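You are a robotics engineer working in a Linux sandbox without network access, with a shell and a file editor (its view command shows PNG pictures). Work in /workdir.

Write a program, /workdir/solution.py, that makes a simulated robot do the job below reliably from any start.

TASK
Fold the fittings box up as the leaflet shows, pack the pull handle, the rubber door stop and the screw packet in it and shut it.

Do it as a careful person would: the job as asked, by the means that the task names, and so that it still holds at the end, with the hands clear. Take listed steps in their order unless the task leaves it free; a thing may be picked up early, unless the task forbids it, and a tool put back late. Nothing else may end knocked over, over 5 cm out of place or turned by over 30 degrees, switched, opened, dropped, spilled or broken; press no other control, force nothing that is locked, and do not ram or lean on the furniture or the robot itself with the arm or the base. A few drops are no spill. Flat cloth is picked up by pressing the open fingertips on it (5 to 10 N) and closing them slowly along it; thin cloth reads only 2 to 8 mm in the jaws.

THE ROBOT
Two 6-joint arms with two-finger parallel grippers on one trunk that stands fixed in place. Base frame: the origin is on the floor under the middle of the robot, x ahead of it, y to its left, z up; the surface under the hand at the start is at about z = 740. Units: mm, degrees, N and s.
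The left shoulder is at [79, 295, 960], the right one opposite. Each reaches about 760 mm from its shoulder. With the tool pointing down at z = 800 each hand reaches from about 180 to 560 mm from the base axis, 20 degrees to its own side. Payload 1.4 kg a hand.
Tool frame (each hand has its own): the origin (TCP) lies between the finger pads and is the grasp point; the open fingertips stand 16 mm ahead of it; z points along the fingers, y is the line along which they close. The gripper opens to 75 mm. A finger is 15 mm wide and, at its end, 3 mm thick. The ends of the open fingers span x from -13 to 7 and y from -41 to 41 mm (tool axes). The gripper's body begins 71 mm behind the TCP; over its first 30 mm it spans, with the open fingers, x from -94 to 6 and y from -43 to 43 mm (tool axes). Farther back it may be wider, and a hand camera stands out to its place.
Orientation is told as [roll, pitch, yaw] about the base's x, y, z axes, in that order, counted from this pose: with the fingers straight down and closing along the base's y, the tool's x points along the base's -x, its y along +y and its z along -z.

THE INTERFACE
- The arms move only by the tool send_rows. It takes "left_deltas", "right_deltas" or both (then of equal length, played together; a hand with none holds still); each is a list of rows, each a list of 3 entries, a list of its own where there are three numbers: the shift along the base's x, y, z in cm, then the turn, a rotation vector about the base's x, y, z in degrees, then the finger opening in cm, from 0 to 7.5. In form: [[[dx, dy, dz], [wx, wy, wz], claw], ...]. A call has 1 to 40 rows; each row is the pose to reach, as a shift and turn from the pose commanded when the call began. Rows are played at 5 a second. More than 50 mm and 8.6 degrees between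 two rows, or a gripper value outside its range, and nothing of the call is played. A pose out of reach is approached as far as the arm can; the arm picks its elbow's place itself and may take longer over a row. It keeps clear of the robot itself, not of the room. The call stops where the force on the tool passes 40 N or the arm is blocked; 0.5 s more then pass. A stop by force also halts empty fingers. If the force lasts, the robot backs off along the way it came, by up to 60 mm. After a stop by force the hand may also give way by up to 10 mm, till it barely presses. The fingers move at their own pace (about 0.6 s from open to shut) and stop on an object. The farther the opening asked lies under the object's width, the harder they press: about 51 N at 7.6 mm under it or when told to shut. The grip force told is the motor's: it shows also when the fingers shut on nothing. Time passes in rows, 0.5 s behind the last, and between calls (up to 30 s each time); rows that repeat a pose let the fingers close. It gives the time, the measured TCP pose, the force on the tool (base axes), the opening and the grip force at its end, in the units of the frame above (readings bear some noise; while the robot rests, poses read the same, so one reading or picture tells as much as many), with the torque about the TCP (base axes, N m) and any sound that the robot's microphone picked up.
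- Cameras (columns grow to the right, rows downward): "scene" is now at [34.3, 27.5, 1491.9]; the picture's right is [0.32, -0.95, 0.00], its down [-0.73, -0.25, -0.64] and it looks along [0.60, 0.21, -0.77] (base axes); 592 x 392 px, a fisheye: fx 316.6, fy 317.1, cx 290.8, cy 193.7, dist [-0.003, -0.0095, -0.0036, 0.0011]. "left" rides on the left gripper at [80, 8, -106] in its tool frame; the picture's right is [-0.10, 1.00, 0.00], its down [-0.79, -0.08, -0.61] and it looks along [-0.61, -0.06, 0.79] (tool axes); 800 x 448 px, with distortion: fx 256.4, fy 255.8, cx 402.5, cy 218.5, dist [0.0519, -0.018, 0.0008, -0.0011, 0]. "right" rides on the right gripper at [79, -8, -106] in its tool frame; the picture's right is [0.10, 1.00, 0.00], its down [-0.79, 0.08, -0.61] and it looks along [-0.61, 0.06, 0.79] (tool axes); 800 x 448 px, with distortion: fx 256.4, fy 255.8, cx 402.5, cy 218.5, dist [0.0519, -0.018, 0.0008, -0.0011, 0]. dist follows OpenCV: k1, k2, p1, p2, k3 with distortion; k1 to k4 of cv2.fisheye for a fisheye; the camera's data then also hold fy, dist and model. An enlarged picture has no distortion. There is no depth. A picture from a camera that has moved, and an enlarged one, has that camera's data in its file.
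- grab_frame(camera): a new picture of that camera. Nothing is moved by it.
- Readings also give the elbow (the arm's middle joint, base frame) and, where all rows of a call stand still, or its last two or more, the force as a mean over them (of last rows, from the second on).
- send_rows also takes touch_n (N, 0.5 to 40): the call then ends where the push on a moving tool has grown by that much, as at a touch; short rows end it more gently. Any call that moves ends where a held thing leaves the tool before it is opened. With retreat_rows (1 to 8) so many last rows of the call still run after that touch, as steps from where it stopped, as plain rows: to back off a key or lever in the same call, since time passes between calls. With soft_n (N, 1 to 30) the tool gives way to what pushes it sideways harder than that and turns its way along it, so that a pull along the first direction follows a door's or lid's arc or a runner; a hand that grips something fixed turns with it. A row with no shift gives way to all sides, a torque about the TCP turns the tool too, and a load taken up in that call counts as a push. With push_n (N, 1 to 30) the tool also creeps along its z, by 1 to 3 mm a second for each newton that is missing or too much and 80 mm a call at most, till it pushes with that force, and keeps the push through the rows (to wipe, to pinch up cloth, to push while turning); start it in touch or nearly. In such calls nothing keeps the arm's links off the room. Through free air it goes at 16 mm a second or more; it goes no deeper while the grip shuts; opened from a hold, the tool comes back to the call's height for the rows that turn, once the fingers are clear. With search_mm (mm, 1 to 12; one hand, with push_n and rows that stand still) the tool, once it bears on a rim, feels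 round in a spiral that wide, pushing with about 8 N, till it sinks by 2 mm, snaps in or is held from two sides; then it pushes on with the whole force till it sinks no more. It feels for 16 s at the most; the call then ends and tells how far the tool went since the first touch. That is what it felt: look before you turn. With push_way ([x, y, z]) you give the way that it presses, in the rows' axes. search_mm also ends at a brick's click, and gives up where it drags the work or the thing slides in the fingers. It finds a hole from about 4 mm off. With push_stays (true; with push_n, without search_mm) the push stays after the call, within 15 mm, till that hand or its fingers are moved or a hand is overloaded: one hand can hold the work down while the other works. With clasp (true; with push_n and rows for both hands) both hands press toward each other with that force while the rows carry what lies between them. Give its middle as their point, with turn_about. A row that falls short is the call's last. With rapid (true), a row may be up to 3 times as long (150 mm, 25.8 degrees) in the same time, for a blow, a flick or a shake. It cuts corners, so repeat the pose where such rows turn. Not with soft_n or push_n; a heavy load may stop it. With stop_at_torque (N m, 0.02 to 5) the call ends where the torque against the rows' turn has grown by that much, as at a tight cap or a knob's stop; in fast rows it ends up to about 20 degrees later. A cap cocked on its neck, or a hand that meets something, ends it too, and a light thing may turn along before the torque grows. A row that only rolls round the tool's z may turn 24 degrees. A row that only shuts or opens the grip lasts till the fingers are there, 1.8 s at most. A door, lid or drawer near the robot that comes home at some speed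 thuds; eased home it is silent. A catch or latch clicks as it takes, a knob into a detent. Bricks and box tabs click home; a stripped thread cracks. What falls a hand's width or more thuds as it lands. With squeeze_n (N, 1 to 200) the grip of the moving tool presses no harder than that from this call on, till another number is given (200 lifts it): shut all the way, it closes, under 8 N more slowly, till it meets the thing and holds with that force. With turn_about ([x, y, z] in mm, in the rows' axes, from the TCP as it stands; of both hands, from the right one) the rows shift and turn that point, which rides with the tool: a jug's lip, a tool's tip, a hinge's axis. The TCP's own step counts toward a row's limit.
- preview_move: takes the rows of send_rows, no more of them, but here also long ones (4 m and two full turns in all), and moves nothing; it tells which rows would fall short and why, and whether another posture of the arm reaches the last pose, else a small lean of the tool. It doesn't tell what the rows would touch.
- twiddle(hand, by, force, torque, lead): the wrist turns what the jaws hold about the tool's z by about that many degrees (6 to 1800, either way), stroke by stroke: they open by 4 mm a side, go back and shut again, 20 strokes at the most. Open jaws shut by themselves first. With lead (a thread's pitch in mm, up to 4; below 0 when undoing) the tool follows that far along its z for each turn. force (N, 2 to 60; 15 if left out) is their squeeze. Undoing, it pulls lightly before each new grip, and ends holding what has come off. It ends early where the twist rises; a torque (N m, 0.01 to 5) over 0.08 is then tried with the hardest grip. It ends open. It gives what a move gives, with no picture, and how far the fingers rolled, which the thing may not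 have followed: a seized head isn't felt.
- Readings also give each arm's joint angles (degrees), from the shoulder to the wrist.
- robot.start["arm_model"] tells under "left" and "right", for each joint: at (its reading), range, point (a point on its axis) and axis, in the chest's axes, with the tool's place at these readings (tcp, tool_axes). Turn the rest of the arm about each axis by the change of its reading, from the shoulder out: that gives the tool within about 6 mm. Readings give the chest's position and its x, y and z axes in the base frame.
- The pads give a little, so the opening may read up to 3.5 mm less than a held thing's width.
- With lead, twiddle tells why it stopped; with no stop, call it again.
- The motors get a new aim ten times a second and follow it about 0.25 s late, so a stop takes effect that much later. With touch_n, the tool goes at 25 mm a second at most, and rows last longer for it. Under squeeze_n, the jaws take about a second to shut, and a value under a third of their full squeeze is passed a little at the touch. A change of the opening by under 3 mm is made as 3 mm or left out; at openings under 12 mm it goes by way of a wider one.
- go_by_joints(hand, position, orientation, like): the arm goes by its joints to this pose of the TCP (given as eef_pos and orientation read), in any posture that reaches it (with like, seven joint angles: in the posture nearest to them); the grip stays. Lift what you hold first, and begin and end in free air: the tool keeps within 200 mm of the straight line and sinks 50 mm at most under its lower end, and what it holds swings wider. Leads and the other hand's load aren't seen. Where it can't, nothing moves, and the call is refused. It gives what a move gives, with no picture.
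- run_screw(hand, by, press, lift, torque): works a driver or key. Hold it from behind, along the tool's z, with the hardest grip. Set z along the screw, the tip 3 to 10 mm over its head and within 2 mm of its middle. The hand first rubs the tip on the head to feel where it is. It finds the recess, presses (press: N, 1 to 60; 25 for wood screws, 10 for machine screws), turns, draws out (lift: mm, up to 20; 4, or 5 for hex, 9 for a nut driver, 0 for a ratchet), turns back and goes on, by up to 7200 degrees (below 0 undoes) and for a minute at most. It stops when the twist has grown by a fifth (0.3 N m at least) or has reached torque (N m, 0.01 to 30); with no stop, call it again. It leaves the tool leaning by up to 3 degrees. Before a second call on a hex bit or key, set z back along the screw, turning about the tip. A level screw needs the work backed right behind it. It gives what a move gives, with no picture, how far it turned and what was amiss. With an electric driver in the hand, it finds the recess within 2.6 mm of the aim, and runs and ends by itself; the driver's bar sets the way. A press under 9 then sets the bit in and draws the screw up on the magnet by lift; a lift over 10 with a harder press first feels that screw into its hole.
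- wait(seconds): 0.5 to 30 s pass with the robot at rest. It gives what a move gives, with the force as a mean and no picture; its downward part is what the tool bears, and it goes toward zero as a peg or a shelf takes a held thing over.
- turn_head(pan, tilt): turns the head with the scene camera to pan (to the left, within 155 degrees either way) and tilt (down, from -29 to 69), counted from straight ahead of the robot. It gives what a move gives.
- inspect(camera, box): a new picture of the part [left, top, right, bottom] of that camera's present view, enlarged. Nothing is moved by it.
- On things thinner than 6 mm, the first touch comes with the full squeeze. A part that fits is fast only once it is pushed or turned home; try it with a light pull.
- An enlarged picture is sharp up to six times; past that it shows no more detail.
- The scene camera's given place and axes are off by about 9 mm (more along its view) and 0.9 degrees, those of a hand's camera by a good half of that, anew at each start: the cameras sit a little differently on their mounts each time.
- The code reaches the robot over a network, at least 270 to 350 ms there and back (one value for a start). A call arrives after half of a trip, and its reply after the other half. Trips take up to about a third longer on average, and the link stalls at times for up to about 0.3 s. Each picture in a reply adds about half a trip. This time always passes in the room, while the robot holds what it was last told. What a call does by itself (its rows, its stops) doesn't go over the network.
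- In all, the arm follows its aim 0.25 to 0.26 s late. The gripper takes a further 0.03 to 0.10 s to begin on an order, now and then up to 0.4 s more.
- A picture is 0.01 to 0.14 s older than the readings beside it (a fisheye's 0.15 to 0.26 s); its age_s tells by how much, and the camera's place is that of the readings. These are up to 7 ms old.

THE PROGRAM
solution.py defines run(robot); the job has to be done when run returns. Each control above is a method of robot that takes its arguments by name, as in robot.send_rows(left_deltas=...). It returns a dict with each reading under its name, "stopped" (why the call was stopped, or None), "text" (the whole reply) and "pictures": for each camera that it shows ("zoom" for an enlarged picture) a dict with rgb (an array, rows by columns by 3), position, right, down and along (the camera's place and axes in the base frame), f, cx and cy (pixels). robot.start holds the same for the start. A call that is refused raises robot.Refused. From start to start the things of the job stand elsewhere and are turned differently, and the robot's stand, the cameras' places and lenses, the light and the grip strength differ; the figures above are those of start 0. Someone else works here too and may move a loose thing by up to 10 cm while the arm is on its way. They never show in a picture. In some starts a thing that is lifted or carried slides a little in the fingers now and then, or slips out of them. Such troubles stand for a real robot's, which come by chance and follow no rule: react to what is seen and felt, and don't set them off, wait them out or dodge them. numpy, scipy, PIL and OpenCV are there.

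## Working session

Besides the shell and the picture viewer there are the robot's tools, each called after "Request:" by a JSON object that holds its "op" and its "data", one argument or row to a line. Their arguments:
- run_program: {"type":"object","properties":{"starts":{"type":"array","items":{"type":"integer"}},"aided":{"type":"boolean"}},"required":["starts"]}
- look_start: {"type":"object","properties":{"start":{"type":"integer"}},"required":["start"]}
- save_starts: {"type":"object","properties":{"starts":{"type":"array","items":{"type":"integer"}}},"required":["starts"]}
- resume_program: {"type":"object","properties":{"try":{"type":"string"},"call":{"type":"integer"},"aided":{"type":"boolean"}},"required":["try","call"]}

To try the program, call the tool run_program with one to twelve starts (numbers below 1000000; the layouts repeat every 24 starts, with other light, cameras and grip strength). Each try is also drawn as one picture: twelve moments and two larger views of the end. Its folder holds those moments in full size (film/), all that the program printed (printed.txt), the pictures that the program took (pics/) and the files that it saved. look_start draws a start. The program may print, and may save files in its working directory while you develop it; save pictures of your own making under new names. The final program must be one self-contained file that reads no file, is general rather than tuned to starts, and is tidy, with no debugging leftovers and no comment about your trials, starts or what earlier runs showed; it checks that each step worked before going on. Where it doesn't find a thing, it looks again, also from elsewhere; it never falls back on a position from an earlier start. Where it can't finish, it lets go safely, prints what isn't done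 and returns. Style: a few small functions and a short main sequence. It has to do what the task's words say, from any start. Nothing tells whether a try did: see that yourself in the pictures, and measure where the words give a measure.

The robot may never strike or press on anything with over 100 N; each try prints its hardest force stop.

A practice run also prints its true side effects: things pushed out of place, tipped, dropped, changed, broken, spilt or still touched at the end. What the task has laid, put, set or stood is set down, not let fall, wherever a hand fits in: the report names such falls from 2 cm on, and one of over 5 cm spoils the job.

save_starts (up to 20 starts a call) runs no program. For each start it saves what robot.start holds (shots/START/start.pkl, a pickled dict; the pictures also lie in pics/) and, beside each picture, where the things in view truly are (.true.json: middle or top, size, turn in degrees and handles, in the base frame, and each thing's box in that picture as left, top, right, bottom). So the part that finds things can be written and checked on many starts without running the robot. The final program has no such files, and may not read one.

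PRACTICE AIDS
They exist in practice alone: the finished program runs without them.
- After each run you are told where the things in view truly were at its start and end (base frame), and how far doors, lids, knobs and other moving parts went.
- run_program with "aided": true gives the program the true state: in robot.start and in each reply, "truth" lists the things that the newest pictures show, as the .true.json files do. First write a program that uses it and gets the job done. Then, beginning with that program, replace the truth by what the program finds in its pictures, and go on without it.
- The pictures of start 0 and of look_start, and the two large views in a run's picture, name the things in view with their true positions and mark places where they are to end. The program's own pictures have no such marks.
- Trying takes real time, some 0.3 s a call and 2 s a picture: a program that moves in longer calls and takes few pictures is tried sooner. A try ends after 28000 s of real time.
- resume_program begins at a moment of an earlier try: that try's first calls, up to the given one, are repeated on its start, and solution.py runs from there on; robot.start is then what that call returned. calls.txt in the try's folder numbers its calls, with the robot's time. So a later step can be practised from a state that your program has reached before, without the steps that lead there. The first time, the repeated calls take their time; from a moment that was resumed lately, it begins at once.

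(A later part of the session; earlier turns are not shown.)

```bash
cd /workdir; cat src/c_rig.py src/f_fold.py
```

```text
# ---------------------------------------------------------------- moving

AT, HEAD, LEAN, GAP, PAD, FORCE = slice(0, 3), 3, slice(4, 6), 6, 7, slice(8, 11)


def key(at=None, head=None, lean=None, gap=None, pad=None, force=(0, 0, 0)):
    """A waypoint in box axes; what is left out stays as it is.

    at: the place of the fingertips' middle, or of the point that lies pad mm from it along the tool's y;
    head: the heading of the hand's camera side; lean: degrees that the fingers point toward u and v;
    force: what the fingertip is to press with."""
    values = np.full(11, np.nan)
    for index, value in ((AT, at), (HEAD, head), (LEAN, lean), (GAP, gap), (PAD, pad), (FORCE, force)):
        if value is not None:
            values[index] = value
    return values


def attitude(head, lean):
    return turn([lean[1], -lean[0], 0]) @ turn((head - 180) * Z) @ DOWN


def head_and_lean(frame):
    lean = unit(frame[:2, 2]) * np.degrees(np.arccos(np.clip(-frame[2, 2], -1, 1)))
    side = turn([-lean[1], lean[0], 0]) @ frame[:, 0]
    return np.degrees(np.arctan2(side[1], side[0])) % 360, lean


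def pace(ways, speed):
    """Rows along waypoints (waypoint, hand, value) that start, round corners and end gently."""
    legs = (np.diff(ways, axis=0) * [1, 1, 1, 3.5, 5, 5, 0.3, 1, 2, 2, 2])
    marks = np.r_[0, np.cumsum(np.linalg.norm(legs, axis=2).max(1) + 0.01)]
    bends = np.linalg.norm(np.diff(unit(legs.reshape(len(legs), -1)), axis=0), axis=1)
    allowed = np.r_[4, 6 / (bends + 0.01), 1]
    gone = [0]
    while gone[-1] < marks[-1] or len(gone) % 10 != 1:
        limit = np.sqrt(allowed**2 + np.where(marks > gone[-1], 14, 28) * abs(marks - gone[-1])).min()
        gone.append(gone[-1] + min(speed, limit) / 10)
    rows = np.apply_along_axis(lambda values: np.interp(gone[10::10], marks, values), 0, ways)
    rows[..., GAP] = ways[np.minimum(np.searchsorted(marks, gone[10::10]), len(ways) - 1), :, GAP]
    return rows


def allowed(hand, q):
    """The nearest angles that keep within the joints' ranges and ahead of the trunk."""
    tcp, frame = tool_pose(hand, q)
    short = max(228 - tcp[0], 172 - tcp[0] - 85 * frame[0, 0])
    if short > 0 and tcp[2] < TABLE + 90:
        lever = levers(hand, q, tcp + frame @ TIP) @ X
        q = q + np.degrees(lever / STIFFNESS * short / 1000 / (lever**2 @ (1 / STIFFNESS)))
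    return np.clip(q, [-150, -90, 17, -86, -86, -116], [150, 110, 170, 86, 86, 116])


class Rig:
    """The robot, moved in box axes with its friction, softness and reading errors made up for."""

    def __init__(self, robot):
        self.robot, self.reply, self.belief = robot, robot.start, Belief((0, 0, 0), 1)
        self.overview, self.adrift = None, set()
        self.command = {hand: read_joints(self.reply, hand) for hand in SIDE}
        self.aim = dict(self.command)
        self.ways = {hand: np.zeros(6) for hand in SIDE}
        self.last = {hand: key(gap=self.reply[hand + "_finger_gap"], pad=0) for hand in SIDE}

    def as_key(self, hand, q, gap, pad):
        origin, axes = self.belief.frame()
        tcp, frame = tool_pose(hand, q + self.belief.joint_error(hand, q, self.ways[hand]))
        frame = axes.T @ frame * [1, self.belief.mirror, 1]
        at = (tcp - origin) @ axes + frame @ (TIP + pad * Y)
        return key(at, *head_and_lean(frame), gap, pad, self.last[hand][FORCE])

    def base_key(self, point, frame, gap=None):
        """A waypoint that is given in the base frame."""
        frame = self.belief.frame()[1].T @ frame * [1, self.belief.mirror, 1]
        return key(self.belief.to_box(point), *head_and_lean(frame), gap, 0)

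    def hands(self):
        """The hand on the side of the front wall, and the one on the side of the lid."""
        return ("right", "left")[::self.belief.mirror]

    def angle(self, name):
        return self.belief.angles()[name]

    def pinning(self):
        return [hand for hand in SIDE if self.last[hand][FORCE].any()]

    def gap(self, hand):
        return self.reply[hand + "_finger_gap"]

    def where(self, hand, pad=None):
        """Where the fingertip has got to."""
        pad = self.last[hand][PAD] if pad is None else pad
        return self.as_key(hand, read_joints(self.reply, hand), self.gap(hand), pad)[AT]

    def motor_aim(self, hand, row):
        """The motor angles of a row, and how much more they need to press with its force."""
        origin, axes = self.belief.frame()
        frame, point = axes @ attitude(row[HEAD], row[LEAN]), origin + axes @ row[AT]
        q = joint_angles(hand, point - frame @ (TIP + row[PAD] * Y), frame * [1, self.belief.mirror, 1])
        lever = levers(hand, q, point)
        press = lever @ axes @ row[FORCE] / STIFFNESS
        press /= max(1, np.linalg.norm(press @ lever) / 0.128)
        return q - self.belief.joint_error(hand, q, self.ways[hand]), np.degrees(press)

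    def move(self, ways, speed=40, hold=0, **options):
        """Takes each hand of ways through its waypoints, all in step."""
        count, tracks = max(map(len, ways.values())), []
        for hand, keys in ways.items():
            pad = self.last[hand][PAD] if np.isnan(keys[0][PAD]) else keys[0][PAD]
            track = [self.as_key(hand, self.aim[hand], self.last[hand][GAP], pad)]
            for waypoint in keys + keys[-1:] * (count - len(keys)):
                track.append(np.where(np.isnan(waypoint), track[-1], waypoint))
            tracks.append(track)
            self.aim[hand] = read_joints(self.reply, hand)
        rows = []
        for row in pace(np.swapaxes(tracks, 0, 1), speed):
            rows.append({})
            for hand, values in zip(ways, row):
                q, press = self.motor_aim(hand, values)
                self.ways[hand] = np.clip(self.ways[hand] + (q - self.aim[hand]) / 0.1, -1, 1)
                self.aim[hand], self.last[hand] = q, values
                load = weight_torques(hand, q)
                drag = (FRICTION + 0.14 * abs(load)) * self.ways[hand] - 0.033 * load
                rows[-1][hand] = np.r_[allowed(hand, q + press + drag), values[GAP]]
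        self.play(rows + rows[-1:] * hold, options)
        for hand in self.adrift & set(ways) - set(self.pinning()):
            if self.last[hand][AT][2] > 44:
                self.settle(hand)

    def delta(self, hand, start, row):
        (p0, frame0), (p1, frame1) = tool_pose(hand, start), tool_pose(hand, row)
        return [list((p1 - p0) / 10), list(turn_of(frame1 @ frame0.T)), float(np.clip(row[6] / 10, 0, 7.5))]

    def play(self, rows, options):
        fine = [{hand: np.r_[self.command[hand], row[6]] for hand, row in rows[0].items()}]
        for row in rows:
            before = fine[-1]
            steps = [self.delta(hand, before[hand], row[hand]) for hand in row]
            count = 1 + int(max(max(np.linalg.norm(s[0]) / 4.7, np.linalg.norm(s[1]) / 8.2) for s in steps))
            fine += [{hand: before[hand] + (row[hand] - before[hand]) * (k + 1) / count for hand in row}
                     for k in range(count)]
        for first in range(1, len(fine), 40):
            batch = fine[first:first + 40]
            deltas = {hand + "_deltas": [self.delta(hand, self.command[hand], row[hand]) for row in batch]
                      for hand in batch[0]}
            self.reply = self.robot.send_rows(**deltas, **options)
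            self.command.update({hand: row[:6] for hand, row in batch[-1].items()})
            if self.reply["stopped"]:
                self.adrift.update(SIDE)
            slipped = re.search(r"stopped in row (\d+).*held thing left", self.reply["text"])
            if slipped:
                rest = [{**{hand: np.r_[self.command[hand], self.last[hand][GAP]] for hand in SIDE}, **row}
                        for row in fine[min(first + int(slipped[1]) - 1, len(fine) - 1):]]
                self.command = {hand: read_joints(self.reply, hand) for hand in SIDE}
                return self.play(rest, {})
            if "commanded pose is now the measured" in self.reply["text"]:
                pinning = {hand: [self.last[hand].copy()] for hand in self.pinning() if hand not in batch[0]}
                for hand in SIDE:
                    self.command[hand] = self.aim[hand] = read_joints(self.reply, hand)
                    self.last[hand][FORCE] = 0
                if pinning:
                    self.move(pinning, 12)
                return
            if "out of reach" in self.reply["text"]:
                for hand in batch[0]:
                    self.command[hand] = self.aim[hand] = read_joints(self.reply, hand)
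                    self.last[hand][FORCE] = 0
                    self.adrift.add(hand)
                return

    def settle(self, hand):
        """After a call that was cut short, makes the robot's commanded pose the one that is reckoned with here."""
        tcp, frame = tool_pose(hand, self.command[hand])
        angles = Rotation.from_matrix(frame @ DOWN).as_euler("xyz", degrees=True)
        try:
            self.reply = self.robot.go_by_joints(hand=hand, position=tcp.tolist(), orientation=angles.tolist())
            self.adrift.discard(hand)
        except self.robot.Refused:
            pass

    def insist(self, hand, way, most):
        """Pushes harder along way, up to most newtons, till the fingertip gets to its last waypoint."""
        for _ in range(4):
            goal, force = self.last[hand][AT], self.last[hand][FORCE]
            short = (goal - self.where(hand)) @ way
            if short < 3 or force @ way >= most:
                break
            self.move({hand: [key(goal, force=force + way * np.clip(short / 3, 1, 3))]}, 16)

    def shoot(self, name, middle=None, half=None):
        """A picture and what is known of the arms with it; the scene's may be enlarged round a spot on the table."""
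        if middle is None:
            shot = self.robot.grab_frame(camera=name)["pictures"][name]
        else:
            corners = [[middle[0] + a, middle[1] + b, TABLE] for a in (-half, 0, half) for b in (-half, 0, half)]
            pixels = np.clip(project(self.overview, corners), 0, self.overview["rgb"].shape[1::-1])
            box = [int(value) for value in (*pixels.min(0), *pixels.max(0))]
            shot = self.robot.inspect(camera=name, box=box)["pictures"]["zoom"]
        return dict(shot, name=name, axes=np.array([shot[k] for k in ("right", "down", "along")]),
                    joints={hand: (read_joints(self.reply, hand), self.ways[hand]) for hand in SIDE},
                    gaps={hand: self.gap(hand) for hand in SIDE}, **tones(shot["rgb"]))


# ---------------------------------------------------------------- folding

def on_panel(name, flat, angles):
    """Where a point of the flat blank lies at these folds, and its panel's axes."""
    frame, shift = fold(angles)[name]
    return frame @ flat + shift, frame


def hold(rig, hand, at, lean, press=22):
    """Pins the card to the table with shut fingers."""
    at = np.array([*at, CARD])
    rig.move({hand: [key(at + 80 * Z, 180, (0, lean), 0, 0), key(at + 10 * Z)]})
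    rig.move({hand: [key(at), key(force=-press * Z)]}, 12)
    look(rig)


def outer_pad(head, way, gap):
    return np.sign(attitude(head, (0, 0))[:, 1] @ way) * gap / 2


def rolled(head, lean, way, angle):
    """The heading and lean of a hand that has turned with a panel by this angle."""
    return head_and_lean(turn(np.cross(way, Z) * angle) @ attitude(head, lean))


def start_fold(rig, hand, edge, way, depth, head, lean, roll=47):
    """Catches a flat panel's edge with one finger, pins the card behind its crease with the other and rolls it up."""
    at, gap, press = np.array([*edge, CARD]) - (depth + 7) * way, depth + 15, -23 * Z - 4 * way
    pad = -outer_pad(head, way, gap)
    rolling = [key(at + 4 * way, *rolled(head, lean, way, angle), depth - 12 if angle > 25 else 0, pad * depth / gap,
                   press + (Z + 0.4 * way) * angle / 5) for angle in (0, 12, 24, 33, roll)]
    for tilt in (-2, -1, -3, -2, 0):
        rig.move({hand: [key(at + 70 * Z, *rolled(head, lean, way, tilt), gap, pad), key(at + 10 * Z)]})
        rig.move({hand: [key(at), key(force=press), key(gap=0, force=press)]}, 10, hold=3, squeeze_n=19)
        rig.move({hand: rolling[:3]}, 28, hold=2)
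        caught = rig.gap(hand) > depth - 16
        if caught:
            rig.move({hand: rolling[3:]}, 28, hold=1)
        rig.move({hand: [key(at + 4 * way + 3 * Z), key(gap=gap, pad=pad), key(at + 45 * Z, head, lean)]})
        if caught:
            return
    raise Failed("a panel's edge could not be lifted")


def bend(rig, hand, name, edge, poses, force, head, lean, wedge=2):
    """Takes a panel's raised edge with the inside of the outer finger and carries it through these folds."""
    way, path = PANELS[name][2], []
    for share, angles in zip(np.linspace(0, 1, len(poses)), poses):
        at, frame = on_panel(name, [*edge, 0], angles)
        tilt = -wedge * max(0, 1 - 2.5 * share)
        pose, finger = rolled(head, lean, way, tilt), turn(np.cross(way, Z) * tilt) @ Z
        at = at - 2 * frame @ way - 10 * (finger if frame[:, 2] @ finger > 0 else frame @ way)
        path.append(key([*at[:2], max(at[2], 2)], *pose, force=frame[:, 2] * force * (0.25 + 0.75 * share)))
    at = path[0][AT] + (11 + wedge / 5) * way
    rig.move({hand: [key(at + 35 * Z, path[0][HEAD], path[0][LEAN], 70, outer_pad(head, way, 70)), key(at)]})
    rig.move({hand: path}, 14, hold=1)
    rig.insist(hand, unit(path[-1][FORCE]), 2 * force)
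    peek(rig, hand)
    back = [key(waypoint[AT] + 2 * Z) for waypoint in path[-2:len(path) * 2 // 5 - 1:-1]]
    rig.move({hand: back + [key(back[-1][AT] + 10 * way), key(back[-1][AT] + 10 * way + 55 * Z)]}, 14)


def sweep(name, first, last, count=10):
    return [{name: angle} for angle in np.linspace(first, last, count)]


def any_fold(name):
    return sweep(name, -60, 140, 101) if name.endswith(" ear") else sweep(name, 0, 140, 71)


def between(names, *stages):
    steps = [np.linspace(a, b, 4)[:3] for a, b in zip(stages, stages[1:])] + [stages[-1:]]
    return [dict(zip(names, angles)) for angles in np.concatenate(steps)]


def fold_panel(rig, hand, name, edge, head, lean, peak, force, least):
    """Folds a flat panel so far over that it stays at the least angle or more when it has sprung back."""
    _, crease, way, _ = PANELS[name]
    for _ in range(3):
        if rig.angle(name) >= least:
            return
        if rig.angle(name) < 16:
            start_fold(rig, hand, edge, way, np.subtract(edge, crease) @ way[:2], head, lean)
        bend(rig, hand, name, edge, sweep(name, max(22, rig.angle(name) - 20), peak), force, head, lean)
        make_way(rig, hand)
        look(rig, any_fold(name))
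    if rig.angle(name) < least:
        raise Failed(f"the {name} does not stay up")


def fold_sides(rig):
    front, back = rig.hands()
    hold(rig, back, (-15, 55), -38)
    for name, u, lean in (("far side", 150.5, 20), ("near side", -150.5, 5)):
        fold_panel(rig, front, name, (u, -50), 270, (0, lean), peak=148, force=7, least=68)


def swing_ear(rig, hand, name, lever):
    """Swings a standing ear in with the outer finger, tip first and rising, so that it does not dig in."""
    parent, crease, way, _ = PANELS[name]
    (u, v), path = np.sign(crease), []
    for angle in np.linspace(min(rig.angle(name) - 28, -38), 112, 8):
        at, frame = on_panel(name, np.array([u * (112 + max(0, angle) / 25), crease[1], -5]) + lever * way,
                             {parent: 74 if angle > 0 else 90, name: angle})
        path.append(key(at, 180 - 90 * v, (np.interp(angle, (-40, 0), (0, 14)) * frame[0, 2], -36 * v), force=0.7 * frame[:, 2]))
    at, head = path[0][AT], path[0][HEAD]
    rig.move({hand: [key(at + 75 * Z, head, path[0][LEAN], 72, outer_pad(head, u * X, 72)), key(at)]})
    rig.move({hand: path}, 16, hold=1)
    peek(rig, hand)
    rig.move({hand: [key(path[4][AT]), key(path[3][AT] + 12 * way + 10 * Z), key(path[3][AT] + 12 * way + 65 * Z)]}, 25)


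def pinch_ear(rig, hand, name, width):
    """Straddles a side wall, which doubles its ear back, and squeezes the two together."""
    u, v = np.sign(PANELS[name][1])
    away, over = np.array([u * 110, v * 128, 24]), np.array([u * 99, v * 52, 24])
    rig.move({hand: [key(away + 55 * Z, 180 - 90 * v, (0, -25 * v), 60, 0), key(away)]})
    rig.move({hand: [key(over)]}, 16)
    rig.move({hand: [key(over - u * (width / 2 - 4) * X, gap=width)]}, hold=3, squeeze_n=200)
    peek(rig, hand)
    rig.move({hand: [key(over, gap=50), key(over + 28 * v * Y), key(over + 28 * v * Y + 55 * Z)]}, 25)


def fold_ears(rig, hand, end, width, least):
    for name in (f"near {end} ear", f"far {end} ear"):
        look(rig, any_fold(name))
        for lever, share in ((43, 1), (37, 0.8), (46, 0.6)):
            if rig.angle(name) >= least:
                break
            if rig.angle(name) < 55:
                swing_ear(rig, hand, name, lever)
            pinch_ear(rig, hand, name, width * share)
            make_way(rig, hand)
            rig.belief.set_folds({name: 90})
            look(rig, any_fold(PANELS[name][0]), any_fold(name))
        if rig.angle(name) < least:
            raise Failed(f"the {name} does not stay in")


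def fold_back_ears(rig):
    front, back = rig.hands()
    hold(rig, front, (-15, -28), 30, 14)
    fold_ears(rig, back, "back", width=12, least=85)


def fold_front_ears(rig):
    """These ears are left to spring out a little, so that they lie against the front wall when it comes up."""
    front, back = rig.hands()
    hold(rig, back, (-15, 55), -38, 14)
    fold_ears(rig, front, "front", width=31, least=64)


FRONT = ("front", "top", "inner")
LOCKED = dict(zip(FRONT, (90, 80, 100)))
UNLOCKED = [dict(zip(FRONT, (wall, 0.7 * curl, 0.3 * curl))) for wall in range(0, 80, 4) for curl in range(0, 140, 10)]


def along_top(wall, top, depth=58, gap=None):
    """Fingers that reach so far down over the inner wall and the wall's top, at these folds."""
    at, _ = on_panel("top", [-18, depth - 181, CARD / 2], {"front": wall, "top": top})
    return key(at, 180, (0, 90 - wall - top), gap, 0)


def crease_top(rig, hand):
    """Takes the inner wall and the narrow wall top together and bends them over, so that they will clear the ears."""
    wall = rig.angle("front")
    top = min(rig.angle("top") + rig.angle("inner"), 135 - wall)
    rig.move({hand: [along_top(wall, top, -25, 44)]})
    rig.move({hand: [along_top(wall, top)]}, 20)
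    rig.move({hand: [key(gap=0)]}, hold=6, squeeze_n=20)
    peek(rig, hand)
    rig.move({hand: [along_top(*folds) for folds in np.linspace((wall, top), (42, 96), 5)]}, 30, hold=1)
    peek(rig, hand)
    rig.move({hand: [along_top(47, 48)]}, 30)
    rig.move({hand: [key(gap=36), along_top(47, 48, -20)]}, 25)


def roll_over(rig, hand):
    """Carries the inner wall over the ears with one finger and squeezes it home against the other till it clicks."""
    now = [rig.angle(name) for name in FRONT]
    path = [on_panel("inner", [-10, -166, 0], angles)
            for angles in between(FRONT, np.subtract(now, (15, 0, 0)), (80, *now[1:]), (88, 65, 60))]
    path = [key(at, force=2 * frame[:, 2]) for at, frame in path]
    rig.move({hand: [key(path[0][AT] + 40 * Z, 180, (0, 0), 62, 31), key(path[0][AT])]})
    rig.move({hand: path}, 14)
    peek(rig, hand)
    rig.move({hand: [key((-10, -76 + k * 3.5, 36 - k), gap=62 - 7 * k, pad=0, force=-2 * Z) for k in range(1, 5)]}, 14)
    rig.move({hand: [key((-10, -62, 11), force=-2 * Z), key((-10, -71, 13))]}, 14)
    peek(rig, hand)
    for _ in range(3):
        rig.move({hand: [key(gap=0)]}, hold=3, squeeze_n=200)
        heard = rig.reply["text"]
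        rig.move({hand: [key(lean=(0, -10), force=-6 * Z)]}, 12, hold=3, squeeze_n=14)
        heard += rig.reply["text"]
        rig.move({hand: [key(gap=36), key(lean=(0, 0))]}, 12)
        if "click" in heard:
            break


def fold_front(rig):
    front, back = rig.hands()
    hold(rig, back, (-20, 55), -42)
    if rig.angle("front") < 25:
        start_fold(rig, front, (-25, -178), -Y, 50, 180, (0, 0), 38)
        poses = between(FRONT, (0, 5, 5), (45, 10, 15), (84, 14, 18))
        bend(rig, front, "inner", (-20, -178), poses, 1.5, 180, (0, 0), 35)
        make_way(rig, front)
        look(rig, UNLOCKED)
    if rig.angle("front") < 25:
        raise Failed("the front wall does not stay up")
    crease_top(rig, front)
    make_way(rig, front)
    look(rig, UNLOCKED)
    roll_over(rig, front)
    make_way(rig, front)
    rig.belief.set_folds({name: 90 for name in CREASES if name.endswith(("side", "front ear"))})
    look(rig, [LOCKED] + UNLOCKED)
    if rig.angle("front") < 90:
        raise Failed("the front wall's tabs are not in their slots")


def fold_wings(rig):
    front, back = rig.hands()
    hold(rig, front, (-15, 136), 25)
    for name, u in (("far wing", 138), ("near wing", -138)):
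        fold_panel(rig, back, name, (u, 228), 90, (0, -20), peak=162, force=7, least=86)


def fold_flap(rig):
    """The flap is only half folded: its spring against the front wall is what keeps the lid shut."""
    front, back = rig.hands()
    hold(rig, front, (-15, -12), 32)
    fold_panel(rig, back, "flap", (-15, 310), 180, (0, 0), peak=92, force=3, least=44)


def lift_lid(rig, hand):
    """Takes the standing flap and draws the lid and the back wall up by it, so that a finger fits under them."""
    flap = rig.angle("flap")
    path = [key(on_panel("flap", [-30, 292, 1.5], {"back": a, "lid": -max(0, a - 40) / 2, "flap": flap})[0],
                *rolled(180, (10, 0), Y, min(a, 20 + a / 2) + flap - 90)) for a in np.linspace(lid_slope(rig), 64, 9)]
    rig.move({hand: [key(path[0][AT] + 50 * turn(flap * X) @ Y, path[0][HEAD], path[0][LEAN], 40, 0), path[0]]})
    rig.move({hand: [key(gap=0)]}, hold=7, squeeze_n=20)
    rig.move({hand: path}, 30, hold=1)
    peek(rig, hand)
    rig.move({hand: path[:2:-1]}, 30)
    rig.move({hand: [key(gap=40)]}, hold=1)
    rig.move({hand: [key(path[3][AT] + (0, 5, 40)), key(path[3][AT] + (0, 90, 30))]})


def lid_slope(rig):
    _, v, z = on_panel("lid", [0, 268.5, 0], rig.belief.angles())[0]
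    return np.degrees(np.arctan2(z, v - 76.5))


def on_lid(back, lid, reach, push):
    """A fingertip on the lid's outside at these folds, so far from its crease."""
    at, frame = on_panel("lid", [-10, 125.6 + reach, -3], {"back": back, "lid": lid})
    return key(at, 180, (0, -52), 0, 0, push * frame[:, 2])


def lid_folds(backs, lids):
    return [{"back": back, "lid": lid} for back in backs for lid in lids]


def raise_back(rig):
    """Reaches under the lid and pushes on it near its crease, which brings the back wall up."""
    front, back = rig.hands()
    hold(rig, front, (-15, 20), 42)
    if lid_slope(rig) < 10:
        lift_lid(rig, back)
        look(rig, lid_folds(range(0, 42, 2), (0, 5)))
    if lid_slope(rig) < 10:
        raise Failed("the lid does not stay off the table")
    rig.move({back: [key((-10, 345, 110), 180, (0, -30), 0, 0), key((-10, 310, 16), lean=(0, -52))]})
    rig.move({back: [key((-10, 238, 14)), key((-10, 212, 62)), on_lid(42, 14, 100, 0), on_lid(52, 22, 90, 0),
                     on_lid(55, 22, 35, 0)]}, 22)
    peek(rig, back)
    rig.move({back: [on_lid(70, 20, 30, 2), on_lid(92, 20, 30, 3)]}, 18, hold=1)
    peek(rig, back)
    rig.move({back: [key((-10, 120, 60)), key((-10, 200, 40)), key((-10, 320, 40))]}, 25)
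    make_way(rig, back)
    look(rig, lid_folds(range(9, 70, 3), range(0, 50, 3)))
    if lid_slope(rig) < 40:
        raise Failed("the back wall does not stay up")
```

```bash
cd /workdir; cat src/b_sight.py src/d_look.py
```

```text
# ---------------------------------------------------------------- seeing

SURE = 1e-4


def project(camera, points):
    """Pixels of points given in the base frame."""
    ray = (np.atleast_2d(points) - camera["position"]) @ np.array([camera[k] for k in ("right", "down", "along")]).T
    x, y = (ray[:, :2] / np.maximum(ray[:, 2:], 0.3 * np.linalg.norm(ray, axis=1, keepdims=True))).T
    r2, k = x * x + y * y + 1e-12, camera.get("dist")
    if camera.get("model") == "fisheye":
        t = np.arctan(np.sqrt(r2))
        scale = t * np.polyval([*k[::-1], 1], t * t) / np.sqrt(r2)
        x, y = x * scale, y * scale
    elif k is not None:
        r2 = np.minimum(r2, 3.5)
        scale = 1 + k[0] * r2 + k[1] * r2**2 + k[4] * r2**3
        x, y = (x * scale + 2 * k[2] * x * y + k[3] * (r2 + 2 * x * x),
                y * scale + 2 * k[3] * x * y + k[2] * (r2 + 2 * y * y))
    return np.c_[camera["cx"] + camera["f"] * x, camera["cy"] + camera.get("fy", camera["f"]) * y]


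def shift_for(camera, point, pixels, freedom):
    """The least shift of a point, free by so much along each axis, that moves its picture by these pixels."""
    shift, goal = np.zeros(3), project(camera, point) + pixels
    for _ in range(3):
        here = project(camera, point + shift)
        slopes = project(camera, point + shift + np.eye(3)) - here
        shift += np.diag(freedom) @ slopes @ np.linalg.solve(slopes.T * freedom @ slopes, (goal - here)[0])
    return shift


def sample(image, pixels):
    return map_coordinates(image, [pixels[..., 1], pixels[..., 0]], order=1, mode="nearest")


def tones(rgb):
    """How brown each pixel is, and how much it looks like an edge and like the fluting in a cut edge."""
    smooth = cv2.GaussianBlur(rgb.astype(np.float32), (0, 0), 0.7)
    brown, light = smooth[..., 0] - smooth[..., 2], np.log(smooth.mean(2) + 10)
    slope = np.array([np.gradient(light / 0.04), np.gradient(brown / 6)])[:, ::-1]
    fluting = np.sqrt(abs(cv2.cornerMinEigenVal(light, 3))) / 0.03
    return {"brown": brown, "slope": slope, "fluting": cv2.GaussianBlur(np.tanh(fluting), (0, 0), 1)}


def in_picture(shot, pixels):
    return (pixels > 4).all(1) & (pixels < np.array(shot["rgb"].shape[1::-1]) - 5).all(1)


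def likeness(name, rgb):
    """High where the colour is that of the thing: bright grey, black or yellow."""
    red, green, blue = np.log(np.moveaxis(rgb, -1, 0).astype(np.float32) + 10)
    return {"pull handle": 1.5 * np.maximum(4, blue - 2 * np.maximum(0, abs(red - blue) - 0.2)),
            "rubber door stop": -0.6 * np.maximum(red, blue),
            "screw packet": np.clip(green - blue - 2 * abs(red - green), 0, 0.6)}[name]


def rises(image):
    """For each of 24 directions, how clearly the image rises that way at each pixel, from 0 to 1."""
    down, right = np.gradient(cv2.GaussianBlur(image, (0, 0), 1.3))
    steep = np.hypot(down, right)
    ways = np.radians(np.arange(0, 360, 15, dtype=np.float32))[:, None, None]
    return np.maximum(0, np.cos(ways - np.arctan2(down, right)))**4 * steep / np.hypot(steep, 0.04)


def outline_match(camera, edges, name, place, reach):
    """How well the picture's edges match a thing's outline, for each shift by up to reach pixels."""
    total, count = np.zeros((2 * reach + 1,) * 2, np.float32), 0
    for corners, sign in THINGS[name].parts:
        hull = cv2.convexHull(np.float32(project(camera, corners @ turn(place[2] * Z).T + (*place[:2], TABLE))))[:, 0]
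        for start, side in zip(hull, np.roll(hull, -1, 0) - hull):
            way = round(np.degrees(np.arctan2(sign * side[0], -sign * side[1])) / 15) % 24
            steps = int(np.hypot(*side)**0.5)
            for k in range(steps):
                total += cv2.getRectSubPix(edges[way], total.shape, (start + side * (k + 0.5) / steps).tolist())
            count += steps
    return total / max(count, 1)


def distance_from(mask):
    return cv2.distanceTransform((~mask).astype(np.uint8), cv2.DIST_L2, 5)


def bare_table(rgb, seed):
    """The smooth, evenly coloured part of a plan that hangs together with the seed."""
    tone = cv2.GaussianBlur(np.log(rgb + 20), (0, 0), 0.7)
    rough = np.linalg.norm(np.gradient(tone, axis=(0, 1)), axis=0).max(2)
    colour = tone - tone.mean(2, keepdims=True)
    plain = rough < 0.02 + 2.5 * np.nanmedian(rough[seed])
    plain &= np.ptp(colour - np.nanmedian(colour[seed], 0), axis=2) < 0.2
    labels = cv2.connectedComponents(cv2.morphologyEx(plain.astype(np.uint8), cv2.MORPH_OPEN, np.ones((5, 5))))[1]
    seeded = labels[seed & (labels > 0)]
    return np.isin(labels, np.nonzero(np.bincount(seeded) > 0.15 * len(seeded)))


def dark_tip(brown, near):
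    """The upper end of a finger that stands against card near this pixel."""
    x, y = (near - 45).astype(int)
    patch = cv2.resize(brown[y:y + 90, x:x + 90], None, fx=5, fy=5, interpolation=cv2.INTER_CUBIC)
    labels = cv2.connectedComponents((patch < 0.55 * np.percentile(patch, 80)).astype(np.uint8))[1]
    rows, columns = np.nonzero(labels == 1 + np.bincount(labels[-1], minlength=2)[1:].argmax())
    if not len(rows) or rows.min() < 5 or np.ptp(columns[rows < rows.min() + 30]) > 90:
        raise Failed("a hand's camera does not see its fingertips against the card")
    return np.array([columns[rows < rows.min() + 8].mean(), rows.min()]) / 5 - 0.4 + [x, y]


class Belief:
    """A Kalman filter over the box's place and folds and the errors of the arms and cameras."""

    def __init__(self, place, mirror, brink=0):
        doubts = {"place": [15, 15, 3], "folds": [SURE] * len(CREASES),
                  "scene mount": [7, 7, 12, 0.8, 0.8, 0.8], "scene shake": [0.3] * 3 + [0.03] * 3}
        for hand in SIDE:
            doubts.update({hand + " mount": [4, 4, 8, 0.4, 0.4, 0.4], hand + " shake": [1.2] * 3 + [0.2] * 3,
                           hand + " offset": [1, 1.5, 1, 2, 2, 2], hand + " sag": [0.1] * 6,
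                           hand + " play": [0.15] * 6})
        ends = np.cumsum([len(d) for d in doubts.values()])
        self.part = {name: np.arange(end - len(d), end) for (name, d), end in zip(doubts.items(), ends)}
        self.prior = np.concatenate(list(doubts.values()))
        self.x, self.spread, self.mirror = np.zeros(ends[-1]), np.diag(self.prior**2), mirror
        self.x[self.part["place"]], self.brink = place, brink

    def get(self, name):
        return self.x[self.part[name]]

    def frame(self):
        """The box's origin and axes in the base frame; left-handed when the lid lies to the right."""
        x, y, yaw = self.get("place")
        return np.array([x, y, TABLE]), turn(yaw * Z) * [1, self.mirror, 1]

    def angles(self):
        return dict(zip(CREASES, self.get("folds")))

    def reset(self, index, value, doubt):
        self.x[index] = value
        self.spread[index, :] = self.spread[:, index] = 0
        self.spread[index, index] = np.square(doubt)

    def set_folds(self, angles):
        for name, angle in angles.items():
            self.x[self.part["folds"][CREASES.index(name)]] = angle

    def fix_robot(self):
        """From here on pictures tell only of the box."""
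        for name, index in self.part.items():
            if name.split()[-1] not in ("place", "shake"):
                self.reset(index, self.x[index], SURE)

    def joint_error(self, hand, q, ways):
        load = weight_torques(hand, q)
        slack = np.where(abs(load) > 0.1, np.sign(load), -ways)
        return self.get(hand + " offset") + self.get(hand + " sag") * load + self.get(hand + " play") * slack

    def camera(self, shot):
        """The shot with its camera where it truly was."""
        name, position, frame = shot["name"], shot["position"], np.eye(3)
        mount, shake = self.get(name + " mount"), self.get(name + " shake")
        position = position + mount[:3] @ shot["axes"]
        if name in SIDE:
            q, ways = shot["joints"][name]
            told, told_frame = tool_pose(name, q)
            tcp, true_frame = tool_pose(name, q + self.joint_error(name, q, ways))
            frame = turn(shake[3:]) @ true_frame @ told_frame.T
            position = tcp + shake[:3] + frame @ (position - told)
            shot = {**shot, "tcp": tcp + shake[:3], "tool": frame @ told_frame}
        frame = frame @ turn(mount[3:] @ shot["axes"])
        return {**shot, "position": position, **{k: frame @ shot[k] for k in ("right", "down", "along")}}

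    def rim(self, flat, panels=RIM_PANEL):
        """Points of the flat blank, folded, in box axes."""
        return on_panels(fold(self.angles()), flat, panels)

    def to_base(self, points):
        origin, axes = self.frame()
        return origin + np.asarray(points) @ axes.T

    def to_box(self, points):
        origin, axes = self.frame()
        return (points - origin) @ axes

    def pixels(self, shot, points):
        return project(self.camera(shot), self.to_base(points))

    def hidden(self, shot, points):
        """Which points lie behind an arm."""
        balls = []
        for hand, (q, ways) in shot["joints"].items():
            joints, _, frame = chain(hand, q + self.joint_error(hand, q, ways))
            parts = [(-t * 0.3, s * (shot["gaps"][hand] / 2 + t * 0.1), 14 - t, 7 + t * 0.35)
                     for t in range(0, 81, 10) for s in (1, -1)]
            if hand != shot["name"]:
                parts += [(-44, 0, -100, 65), (40, 0, -120, 30), (85, 0, -110, 40)]
                balls += [(a + (b - a) * t, 55) for a, b in zip(joints[:4], joints[1:5]) for t in np.linspace(0, 1, 6)]
            balls += [(joints[-1] + frame @ part[:3], part[3]) for part in parts]
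        eye = self.camera(shot)["position"]
        middles, radii = (np.array(a) for a in zip(*balls))
        rays, middles = self.to_base(points) - eye, middles - eye
        along = unit(rays) @ middles.T
        nearest = np.clip(along, 0, np.linalg.norm(rays, axis=1, keepdims=True))
        return (nearest * (nearest - 2 * along) + (middles**2).sum(1) < radii**2).any(1)

    def plan(self, shot, middle, half, step, height):
        """The picture laid on a level plane (NaN where unseen; rows run along x), and each cell's place."""
        offsets = np.arange(-half, half + step / 2, step)
        places = np.dstack(np.broadcast_arrays(middle[0] + offsets[:, None], middle[1] + offsets, TABLE + height))
        points = self.to_box(places.reshape(-1, 3))
        pixels = self.pixels(shot, points)
        rgb = np.stack([sample(shot["rgb"][..., k].astype(np.float32), pixels) for k in range(3)], -1)
        rgb[~in_picture(shot, pixels) | self.hidden(shot, points)] = np.nan
        return rgb.reshape(places.shape), places

    def brown_plan(self, shot, step):
        """1 where the plan is as brown as card and -1 where it is as grey as the table; and each cell's place."""
        rgb, places = self.plan(shot, (420, 0), 560, step, 0)
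        brown = rgb[..., 0] - rgb[..., 2]
        return np.nan_to_num(np.clip((brown - np.nanpercentile(brown, 25)) / 30 - 1, -1, 1)), places

    def search_brink(self, shot):
        """The x of the table's near edge, short of which the floor looks like card."""
        brown, places = self.brown_plan(shot, 4)
        rows = places[np.percentile(brown[:, 30:-30], 30, axis=1) > -0.4, 0, 0]
        return rows[rows < 340].max(initial=0)

    def search_box(self, shot, yaws, step=4):
        """How well and at which place the box's outline, as it is folded, best fits the brown of a picture."""
        eye, placed, matches = self.camera(shot)["position"], fold(self.angles()), []
        brown, places = self.brown_plan(shot, step)
        for yaw in yaws:
            shape = np.zeros((181, 181), np.float32)
            for name, (frame, shift) in placed.items():
                corners = (np.insert(PANELS[name][3], 2, 0, 1) @ frame.T + shift) * [1, self.mirror, 1] @ turn(yaw * Z).T
                corners += (self.frame()[0] + corners - eye) * corners[:, 2:] / (eye[2] - TABLE - corners[:, 2:])
                cv2.fillPoly(shape, [np.int32(corners[:, 1::-1] / step + 90.5)], 1)
            kernel = 1.05 * shape - cv2.GaussianBlur(shape, (0, 0), 5)
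            score = cv2.filter2D(brown, -1, kernel / abs(kernel).sum(), borderType=cv2.BORDER_CONSTANT)
            matches.append((score.max(), [*places.reshape(-1, 3)[score.argmax(), :2], yaw]))
        return max(matches)

    def search_thing(self, shot, name, spots):
        """Near each spot, the best match of a thing: how good it is, and the thing's place and heading."""
        camera, edges, (length, width), matches = self.camera(shot), rises(likeness(name, shot["rgb"])), THINGS[name].size, []
        for spot in spots[in_picture(shot, project(camera, spots))]:
            slopes, best = project(camera, spot + np.array([X, Y])) - project(camera, spot), []
            reach = int(55 * abs(slopes).max())
            for yaw in range(0, 180, 180 if length == width else 400 // length):
                _, score, _, peak = cv2.minMaxLoc(outline_match(camera, edges, name, (*spot[:2], yaw), reach))
                best.append((score, peak, yaw))
            score, peak, yaw = max(best)
            matches.append((score, *(spot + shift_for(camera, spot, np.subtract(peak, reach), (1, 1, 0)))[:2], yaw))
        return matches

    def check_thing(self, shot, name, place):
        """How well a thing shows near this place, and by how much it seems to lie off it."""
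        camera, reach = self.camera(shot), 45
        _, score, _, peak = cv2.minMaxLoc(outline_match(camera, rises(likeness(name, shot["rgb"])), name, place, reach))
        return score, shift_for(camera, np.array([*place[:2], TABLE + 15]), np.subtract(peak, reach), (1, 1, 0.2))

    def evidence(self, shot, angles):
        """How far the picture shows edges where the panels would have theirs at these folds."""
        camera, placed = self.camera(shot), fold({**self.angles(), **angles})
        eye, use = self.to_box(camera["position"]), rim_of(angles) & RIM_FREE
        points, ahead, outer = (on_panels(placed, RIM_POINT[use] + step, RIM_PANEL[use])
                                for step in (0, np.cross(RIM_OUT[use], Z), RIM_OUT[use]))
        spot = project(camera, self.to_base(points))
        along = project(camera, self.to_base(ahead)) - spot
        seen = in_picture(shot, spot) & ~self.hidden(shot, points) & (panel_seen(placed, eye, points, 8) < 0)
        across = unit(along[:, ::-1] * [1, -1])
        near = spot + np.multiply.outer((-1, 0, 1), across)
        edge = np.hypot(*[sample(right, near) * across[:, 0] + sample(down, near) * across[:, 1] for right, down in shot["slope"]])
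        fluted = (((outer - points) * unit(eye - points)).sum(1) > 0.4) & (abs(RIM_OUT[use, 0]) > 0.7)
        worth = np.tanh(edge.max(0)) - 0.5 + 3 * fluted * (sample(shot["fluting"], spot) - 0.4)
        return worth @ (seen * np.linalg.norm(along, axis=1))

    def edges(self, shot, reach):
        """Finds the box's outline within reach pixels; gives a function for the misfit."""
        placed, eye = fold(self.angles()), self.to_box(self.camera(shot)["position"])
        middle, along, outer, upper = (self.pixels(shot, self.rim(RIM_POINT + step))
                                       for step in (0, np.cross(RIM_OUT, Z), RIM_OUT, Z))
        normal = unit((along - middle)[:, ::-1] * [1, -1])
        normal *= np.sign(((outer - middle) * normal).sum(1, keepdims=True))
        flat = RIM_POINT + np.sign(((upper - middle) * normal).sum(1, keepdims=True)) * Z * CARD / 2
        spot = self.pixels(shot, self.rim(flat))
        use = in_picture(shot, spot) & ~rim_of(shot.get("unsure", ())) & (self.to_base(self.rim(flat))[:, 0] > self.brink + 15)
        use &= (panel_seen(placed, eye, self.rim(flat + 5 * RIM_OUT)) < 0) & ~self.hidden(shot, self.rim(flat))
        use &= panel_seen(placed, eye, self.rim(flat + 0.5 * RIM_OUT)) < 0
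        steps = np.arange(-reach - 1, reach + 1.01, 0.25)
        profile = sample(shot["brown"], spot[:, None] + steps[:, None] * normal[:, None])
        drop = profile[:, :-8] - profile[:, 8:]
        shot["sought"] = use.sum()
        use &= drop.max(1) > 14
        found = (spot + normal * steps[4:-4][drop.argmax(1)][:, None])[use]
        return lambda: ((self.pixels(shot, self.rim(flat[use], RIM_PANEL[use])) - found) * normal[use]).sum(1)

    def fingertips(self, shot):
        """Where the open fingertips should show in their own hand's picture."""
        camera, half = self.camera(shot), shot["gaps"][shot["name"]] / 2 + 1
        return project(camera, camera["tcp"] + [[7, -half, 13], [7, half, 13]] @ camera["tool"].T)

    def learn_mount(self, shots):
        """Places a hand's camera by its fingertips, which are brown in none of its pictures of the card."""
        brown = np.max([shot["brown"] for shot in shots], 0)
        found = np.array([dark_tip(brown, near) for near in self.fingertips(shots[0])])
        start, firmness = self.x.copy(), np.linalg.inv(self.spread)
        for _ in range(3):
            self.solve(start, firmness, [self.slopes(shots[0], lambda: 2 * (self.fingertips(shots[0]) - found).ravel())], 1000)

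    def update(self, shots, reaches):
        """Fits the belief to pictures taken at one moment; gives the share of the outline that was found."""
        for shot in shots:
            index = self.part[shot["name"] + " shake"]
            self.reset(index, 0, self.prior[index])
        start, firmness = self.x.copy(), np.linalg.inv(self.spread)
        for reach in reaches:
            left = self.solve(start, firmness, [self.slopes(s, self.edges(s, reach)) for s in shots], reach / 5)
        return (abs(left) < 1.5).sum() / max(20, sum(shot["sought"] for shot in shots))

    def solve(self, start, firmness, terms, scale):
        misfit, slopes = (np.concatenate(a) for a in zip(*terms))
        step = np.zeros(len(start))
        for easing in (4, 2, 1, 1, 1):
            weighted = slopes.T / (1 + ((misfit + slopes @ step) / (scale * easing))**2)
            self.spread = np.linalg.inv(firmness + weighted @ slopes)
            step = self.spread @ (firmness @ (start - self.x) - weighted @ misfit)
        self.x += step
        return misfit + slopes @ step

    def slopes(self, shot, misfit):
        here = misfit()
        slopes = np.zeros((len(here), len(self.x)))
        for name, index in self.part.items():
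            if len(here) and name.split()[0] in ("place", shot["name"]) and self.spread[index[0], index[0]] > 2 * SURE**2:
                for i in index:
                    self.x[i] += 0.01
                    slopes[:, i] = (misfit() - here) / 0.01
                    self.x[i] -= 0.01
        return here, slopes


# ---------------------------------------------------------------- finding the box

UPRIGHT = attitude(180, (0, 0))
# Place, heading and lean of the front hand and of the lid hand, from where their cameras look at the blank.
VIEWS = [(((-20, -130, 90), 265, (0, 5)), ((-20, 250, 90), 95, (0, -5))),
         (((-110, -50, 70), 180, (-10, 25)), ((-110, 190, 70), 180, (-10, -25))),
         (((20, -70, 55), 285, (-15, 0)), ((20, 230, 55), 75, (-15, 0))),
         (((-70, -110, 70), 240, (25, -10)), ((-70, 240, 70), 120, (25, 10))),
         (((-100, -60, 45), 135, (0, 0)), ((-80, 240, 45), 225, (0, 0))),
         (((-30, -200, 120), 250, (0, 15)), ((-30, 330, 120), 110, (0, -15)))]


def withdraw(rig, hand, *further):
    """Eases off and lifts a hand clear of the box."""
    at = rig.where(hand)
    rig.move({hand: [key(at + 3 * Z), key([*at[:2], max(90, at[2] + 10)]), *further]})


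def make_way(rig, hand):
    """Takes a hand to its end of the box, out of the head's view of it."""
    withdraw(rig, hand, key((0, -205 if hand == rig.hands()[0] else 335, 115), lean=(0, 0)))


def within_reach(rig, hand, point, frame=UPRIGHT, gap=None):
    """A waypoint in the base frame, with the fingers pointing outward as far as the arm needs to get there."""
    out = unit((point - shoulder(hand)) * (1, 1, 0))
    for lean in range(0, 40, 2):
        leaning = turn(np.cross(out, Z) * lean) @ frame
        q = joint_angles(hand, point - leaning @ TIP, leaning)
        if q[2] > 30 and q[3] < 83:
            break
    return rig.base_key(point, leaning, gap)


def above_shoulder(rig, hand, out=300):
    return within_reach(rig, hand, np.array([250, out * SIDE[hand], TABLE + 250]))


def hands_aside(rig):
    ways = {}
    for hand in SIDE:
        if rig.where(hand)[2] < 80:
            withdraw(rig, hand)
        if np.linalg.norm(rig.where(hand, 0) - above_shoulder(rig, hand, 470)[AT]) > 40:
            ways[hand] = [above_shoulder(rig, hand), above_shoulder(rig, hand, 470)]
    if ways:
        rig.move(ways)


def box_picture(rig):
    return rig.shoot("scene", rig.belief.to_base((0, 65, 0)), 280)


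def fit_box(rig, unsure=()):
    """Places the box by a new picture, which is given back if the box was found in it."""
    belief, shot, fits = rig.belief, dict(box_picture(rig), unsure=unsure), []
    index, before = belief.part["place"], belief.get("place")
    for reaches in ((24, 12, 6, 3), (7, 4, 3)):
        belief.reset(index, before, (15, 15, 4))
        fits.append((belief.update([shot], reaches), list(belief.get("place"))))
    share, place = max(fits)
    belief.reset(index, place if share > 0.55 else before, (15, 15, 4))
    return shot if share > 0.55 and belief.update([shot], (3,)) else None


def find_box(rig):
    """Finds the flat blank, and on which side its lid lies."""
    hands_aside(rig)
    for pan in (0, 20, -20):
        rig.robot.turn_head(pan=pan, tilt=62)
        rig.overview = rig.shoot("scene")
        score, place, mirror = max((*Belief((0, 0, 0), m).search_box(rig.overview, range(-90, 90, 5)), m) for m in (1, -1))
        rig.belief = Belief(place, mirror, rig.belief.search_brink(rig.overview))
        if score > 0.3 and fit_box(rig):
            return
    raise Failed("the box was not found")


def viewpoint(rig, hand, at, head, lean):
    point = np.clip(rig.belief.to_base(at), (270, -310, 0), (440, 310, np.inf))
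    out = (point - shoulder(hand)) * (1, 1, 0)
    point -= unit(out) * max(0, np.linalg.norm(out) - 410)
    return key(rig.belief.to_box(point), head - rig.belief.get("place")[2] * rig.belief.mirror, lean, 75, 0)


def calibrate(rig):
    """Learns the errors of the arms and cameras from pictures of the blank, whose shape is known."""
    find_box(rig)
    belief, looks = rig.belief, []
    rig.move({hand: [above_shoulder(rig, hand)] for hand in SIDE})
    for poses in VIEWS:
        rig.move({hand: [viewpoint(rig, hand, *pose)] for hand, pose in zip(rig.hands(), poses)}, hold=1)
        looks.append([rig.shoot(hand) for hand in SIDE])
    hands_aside(rig)
    for shots in zip(*looks):
        belief.learn_mount(shots)
    shares = [belief.update(shots, (40, 24, 12, 6, 3) if k < 2 else (16, 8, 4, 3)) for k, shots in enumerate(looks[::-1])]
    belief.fix_robot()
    before = belief.get("place")
    if min(shares) < 0.5 or not fit_box(rig) or abs(belief.get("place") - before).max() > 2:
        raise Failed("the pictures of the blank do not agree")


def look(rig, *choices):
    """Finds the box again; takes from each list of folds the one that the picture bears out best."""
    belief, unsure = rig.belief, [name for folds in choices for name in folds[0]]
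    shot, pinned = fit_box(rig, unsure), rig.pinning()
    if not shot:
        hands_aside(rig)
        place = belief.search_box(rig.shoot("scene"), range(-60, 61, 4))[1]
        belief.reset(belief.part["place"], place, 1)
        shot = fit_box(rig, unsure)
    if not shot:
        raise Failed("the box is not to be seen in the shape it should have")
    for folds in choices:
        belief.set_folds(max(folds, key=lambda angles: belief.evidence(shot, angles)))
    if pinned and (not rig.pinning() or out_of_place(belief) > 2):
        raise Failed("the box did not stay where it was pinned")


def work_place(belief):
    """Where the box is folded: both hands reach its base, and one its lid."""
    return np.array([393, -85 * belief.mirror, 0])


def out_of_place(belief):
    return abs((belief.get("place") - work_place(belief)) / (10, 13, 4)).max()


def slide_box(rig):
    """Sets a fingertip on the base, and one on the lid while that lies flat, and draws the box to its work place."""
    belief, lowering, drawing, lifting = rig.belief, {}, {}, {}
    for hand, v in zip(rig.hands(), (-45, 195) if rig.angle("back") < 8 else (-45,)):
        u = np.clip(370 - belief.to_base((0, v, 0))[0], -65, 35)
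        ends = [belief.to_base((u, v, CARD)), work_place(belief) + (u, v * belief.mirror, TABLE + CARD)]
        start, end = (within_reach(rig, hand, point, gap=0) for point in ends)
        end[FORCE] = 4 * unit(end[AT] - start[AT]) - 6 * Z
        lowering[hand] = [within_reach(rig, hand, ends[0] + height * Z, gap=0) for height in (110, 20)]
        drawing[hand] = [start, key(force=-6 * Z), key(force=end[FORCE]), end]
        lifting[hand] = [key(force=-6 * Z), within_reach(rig, hand, ends[1] + 90 * Z)]
    rig.move({hand: [above_shoulder(rig, hand)] + keys for hand, keys in lowering.items()})
    rig.move(drawing, 10)
    rig.move(lifting)
    hands_aside(rig)
    look(rig)
```

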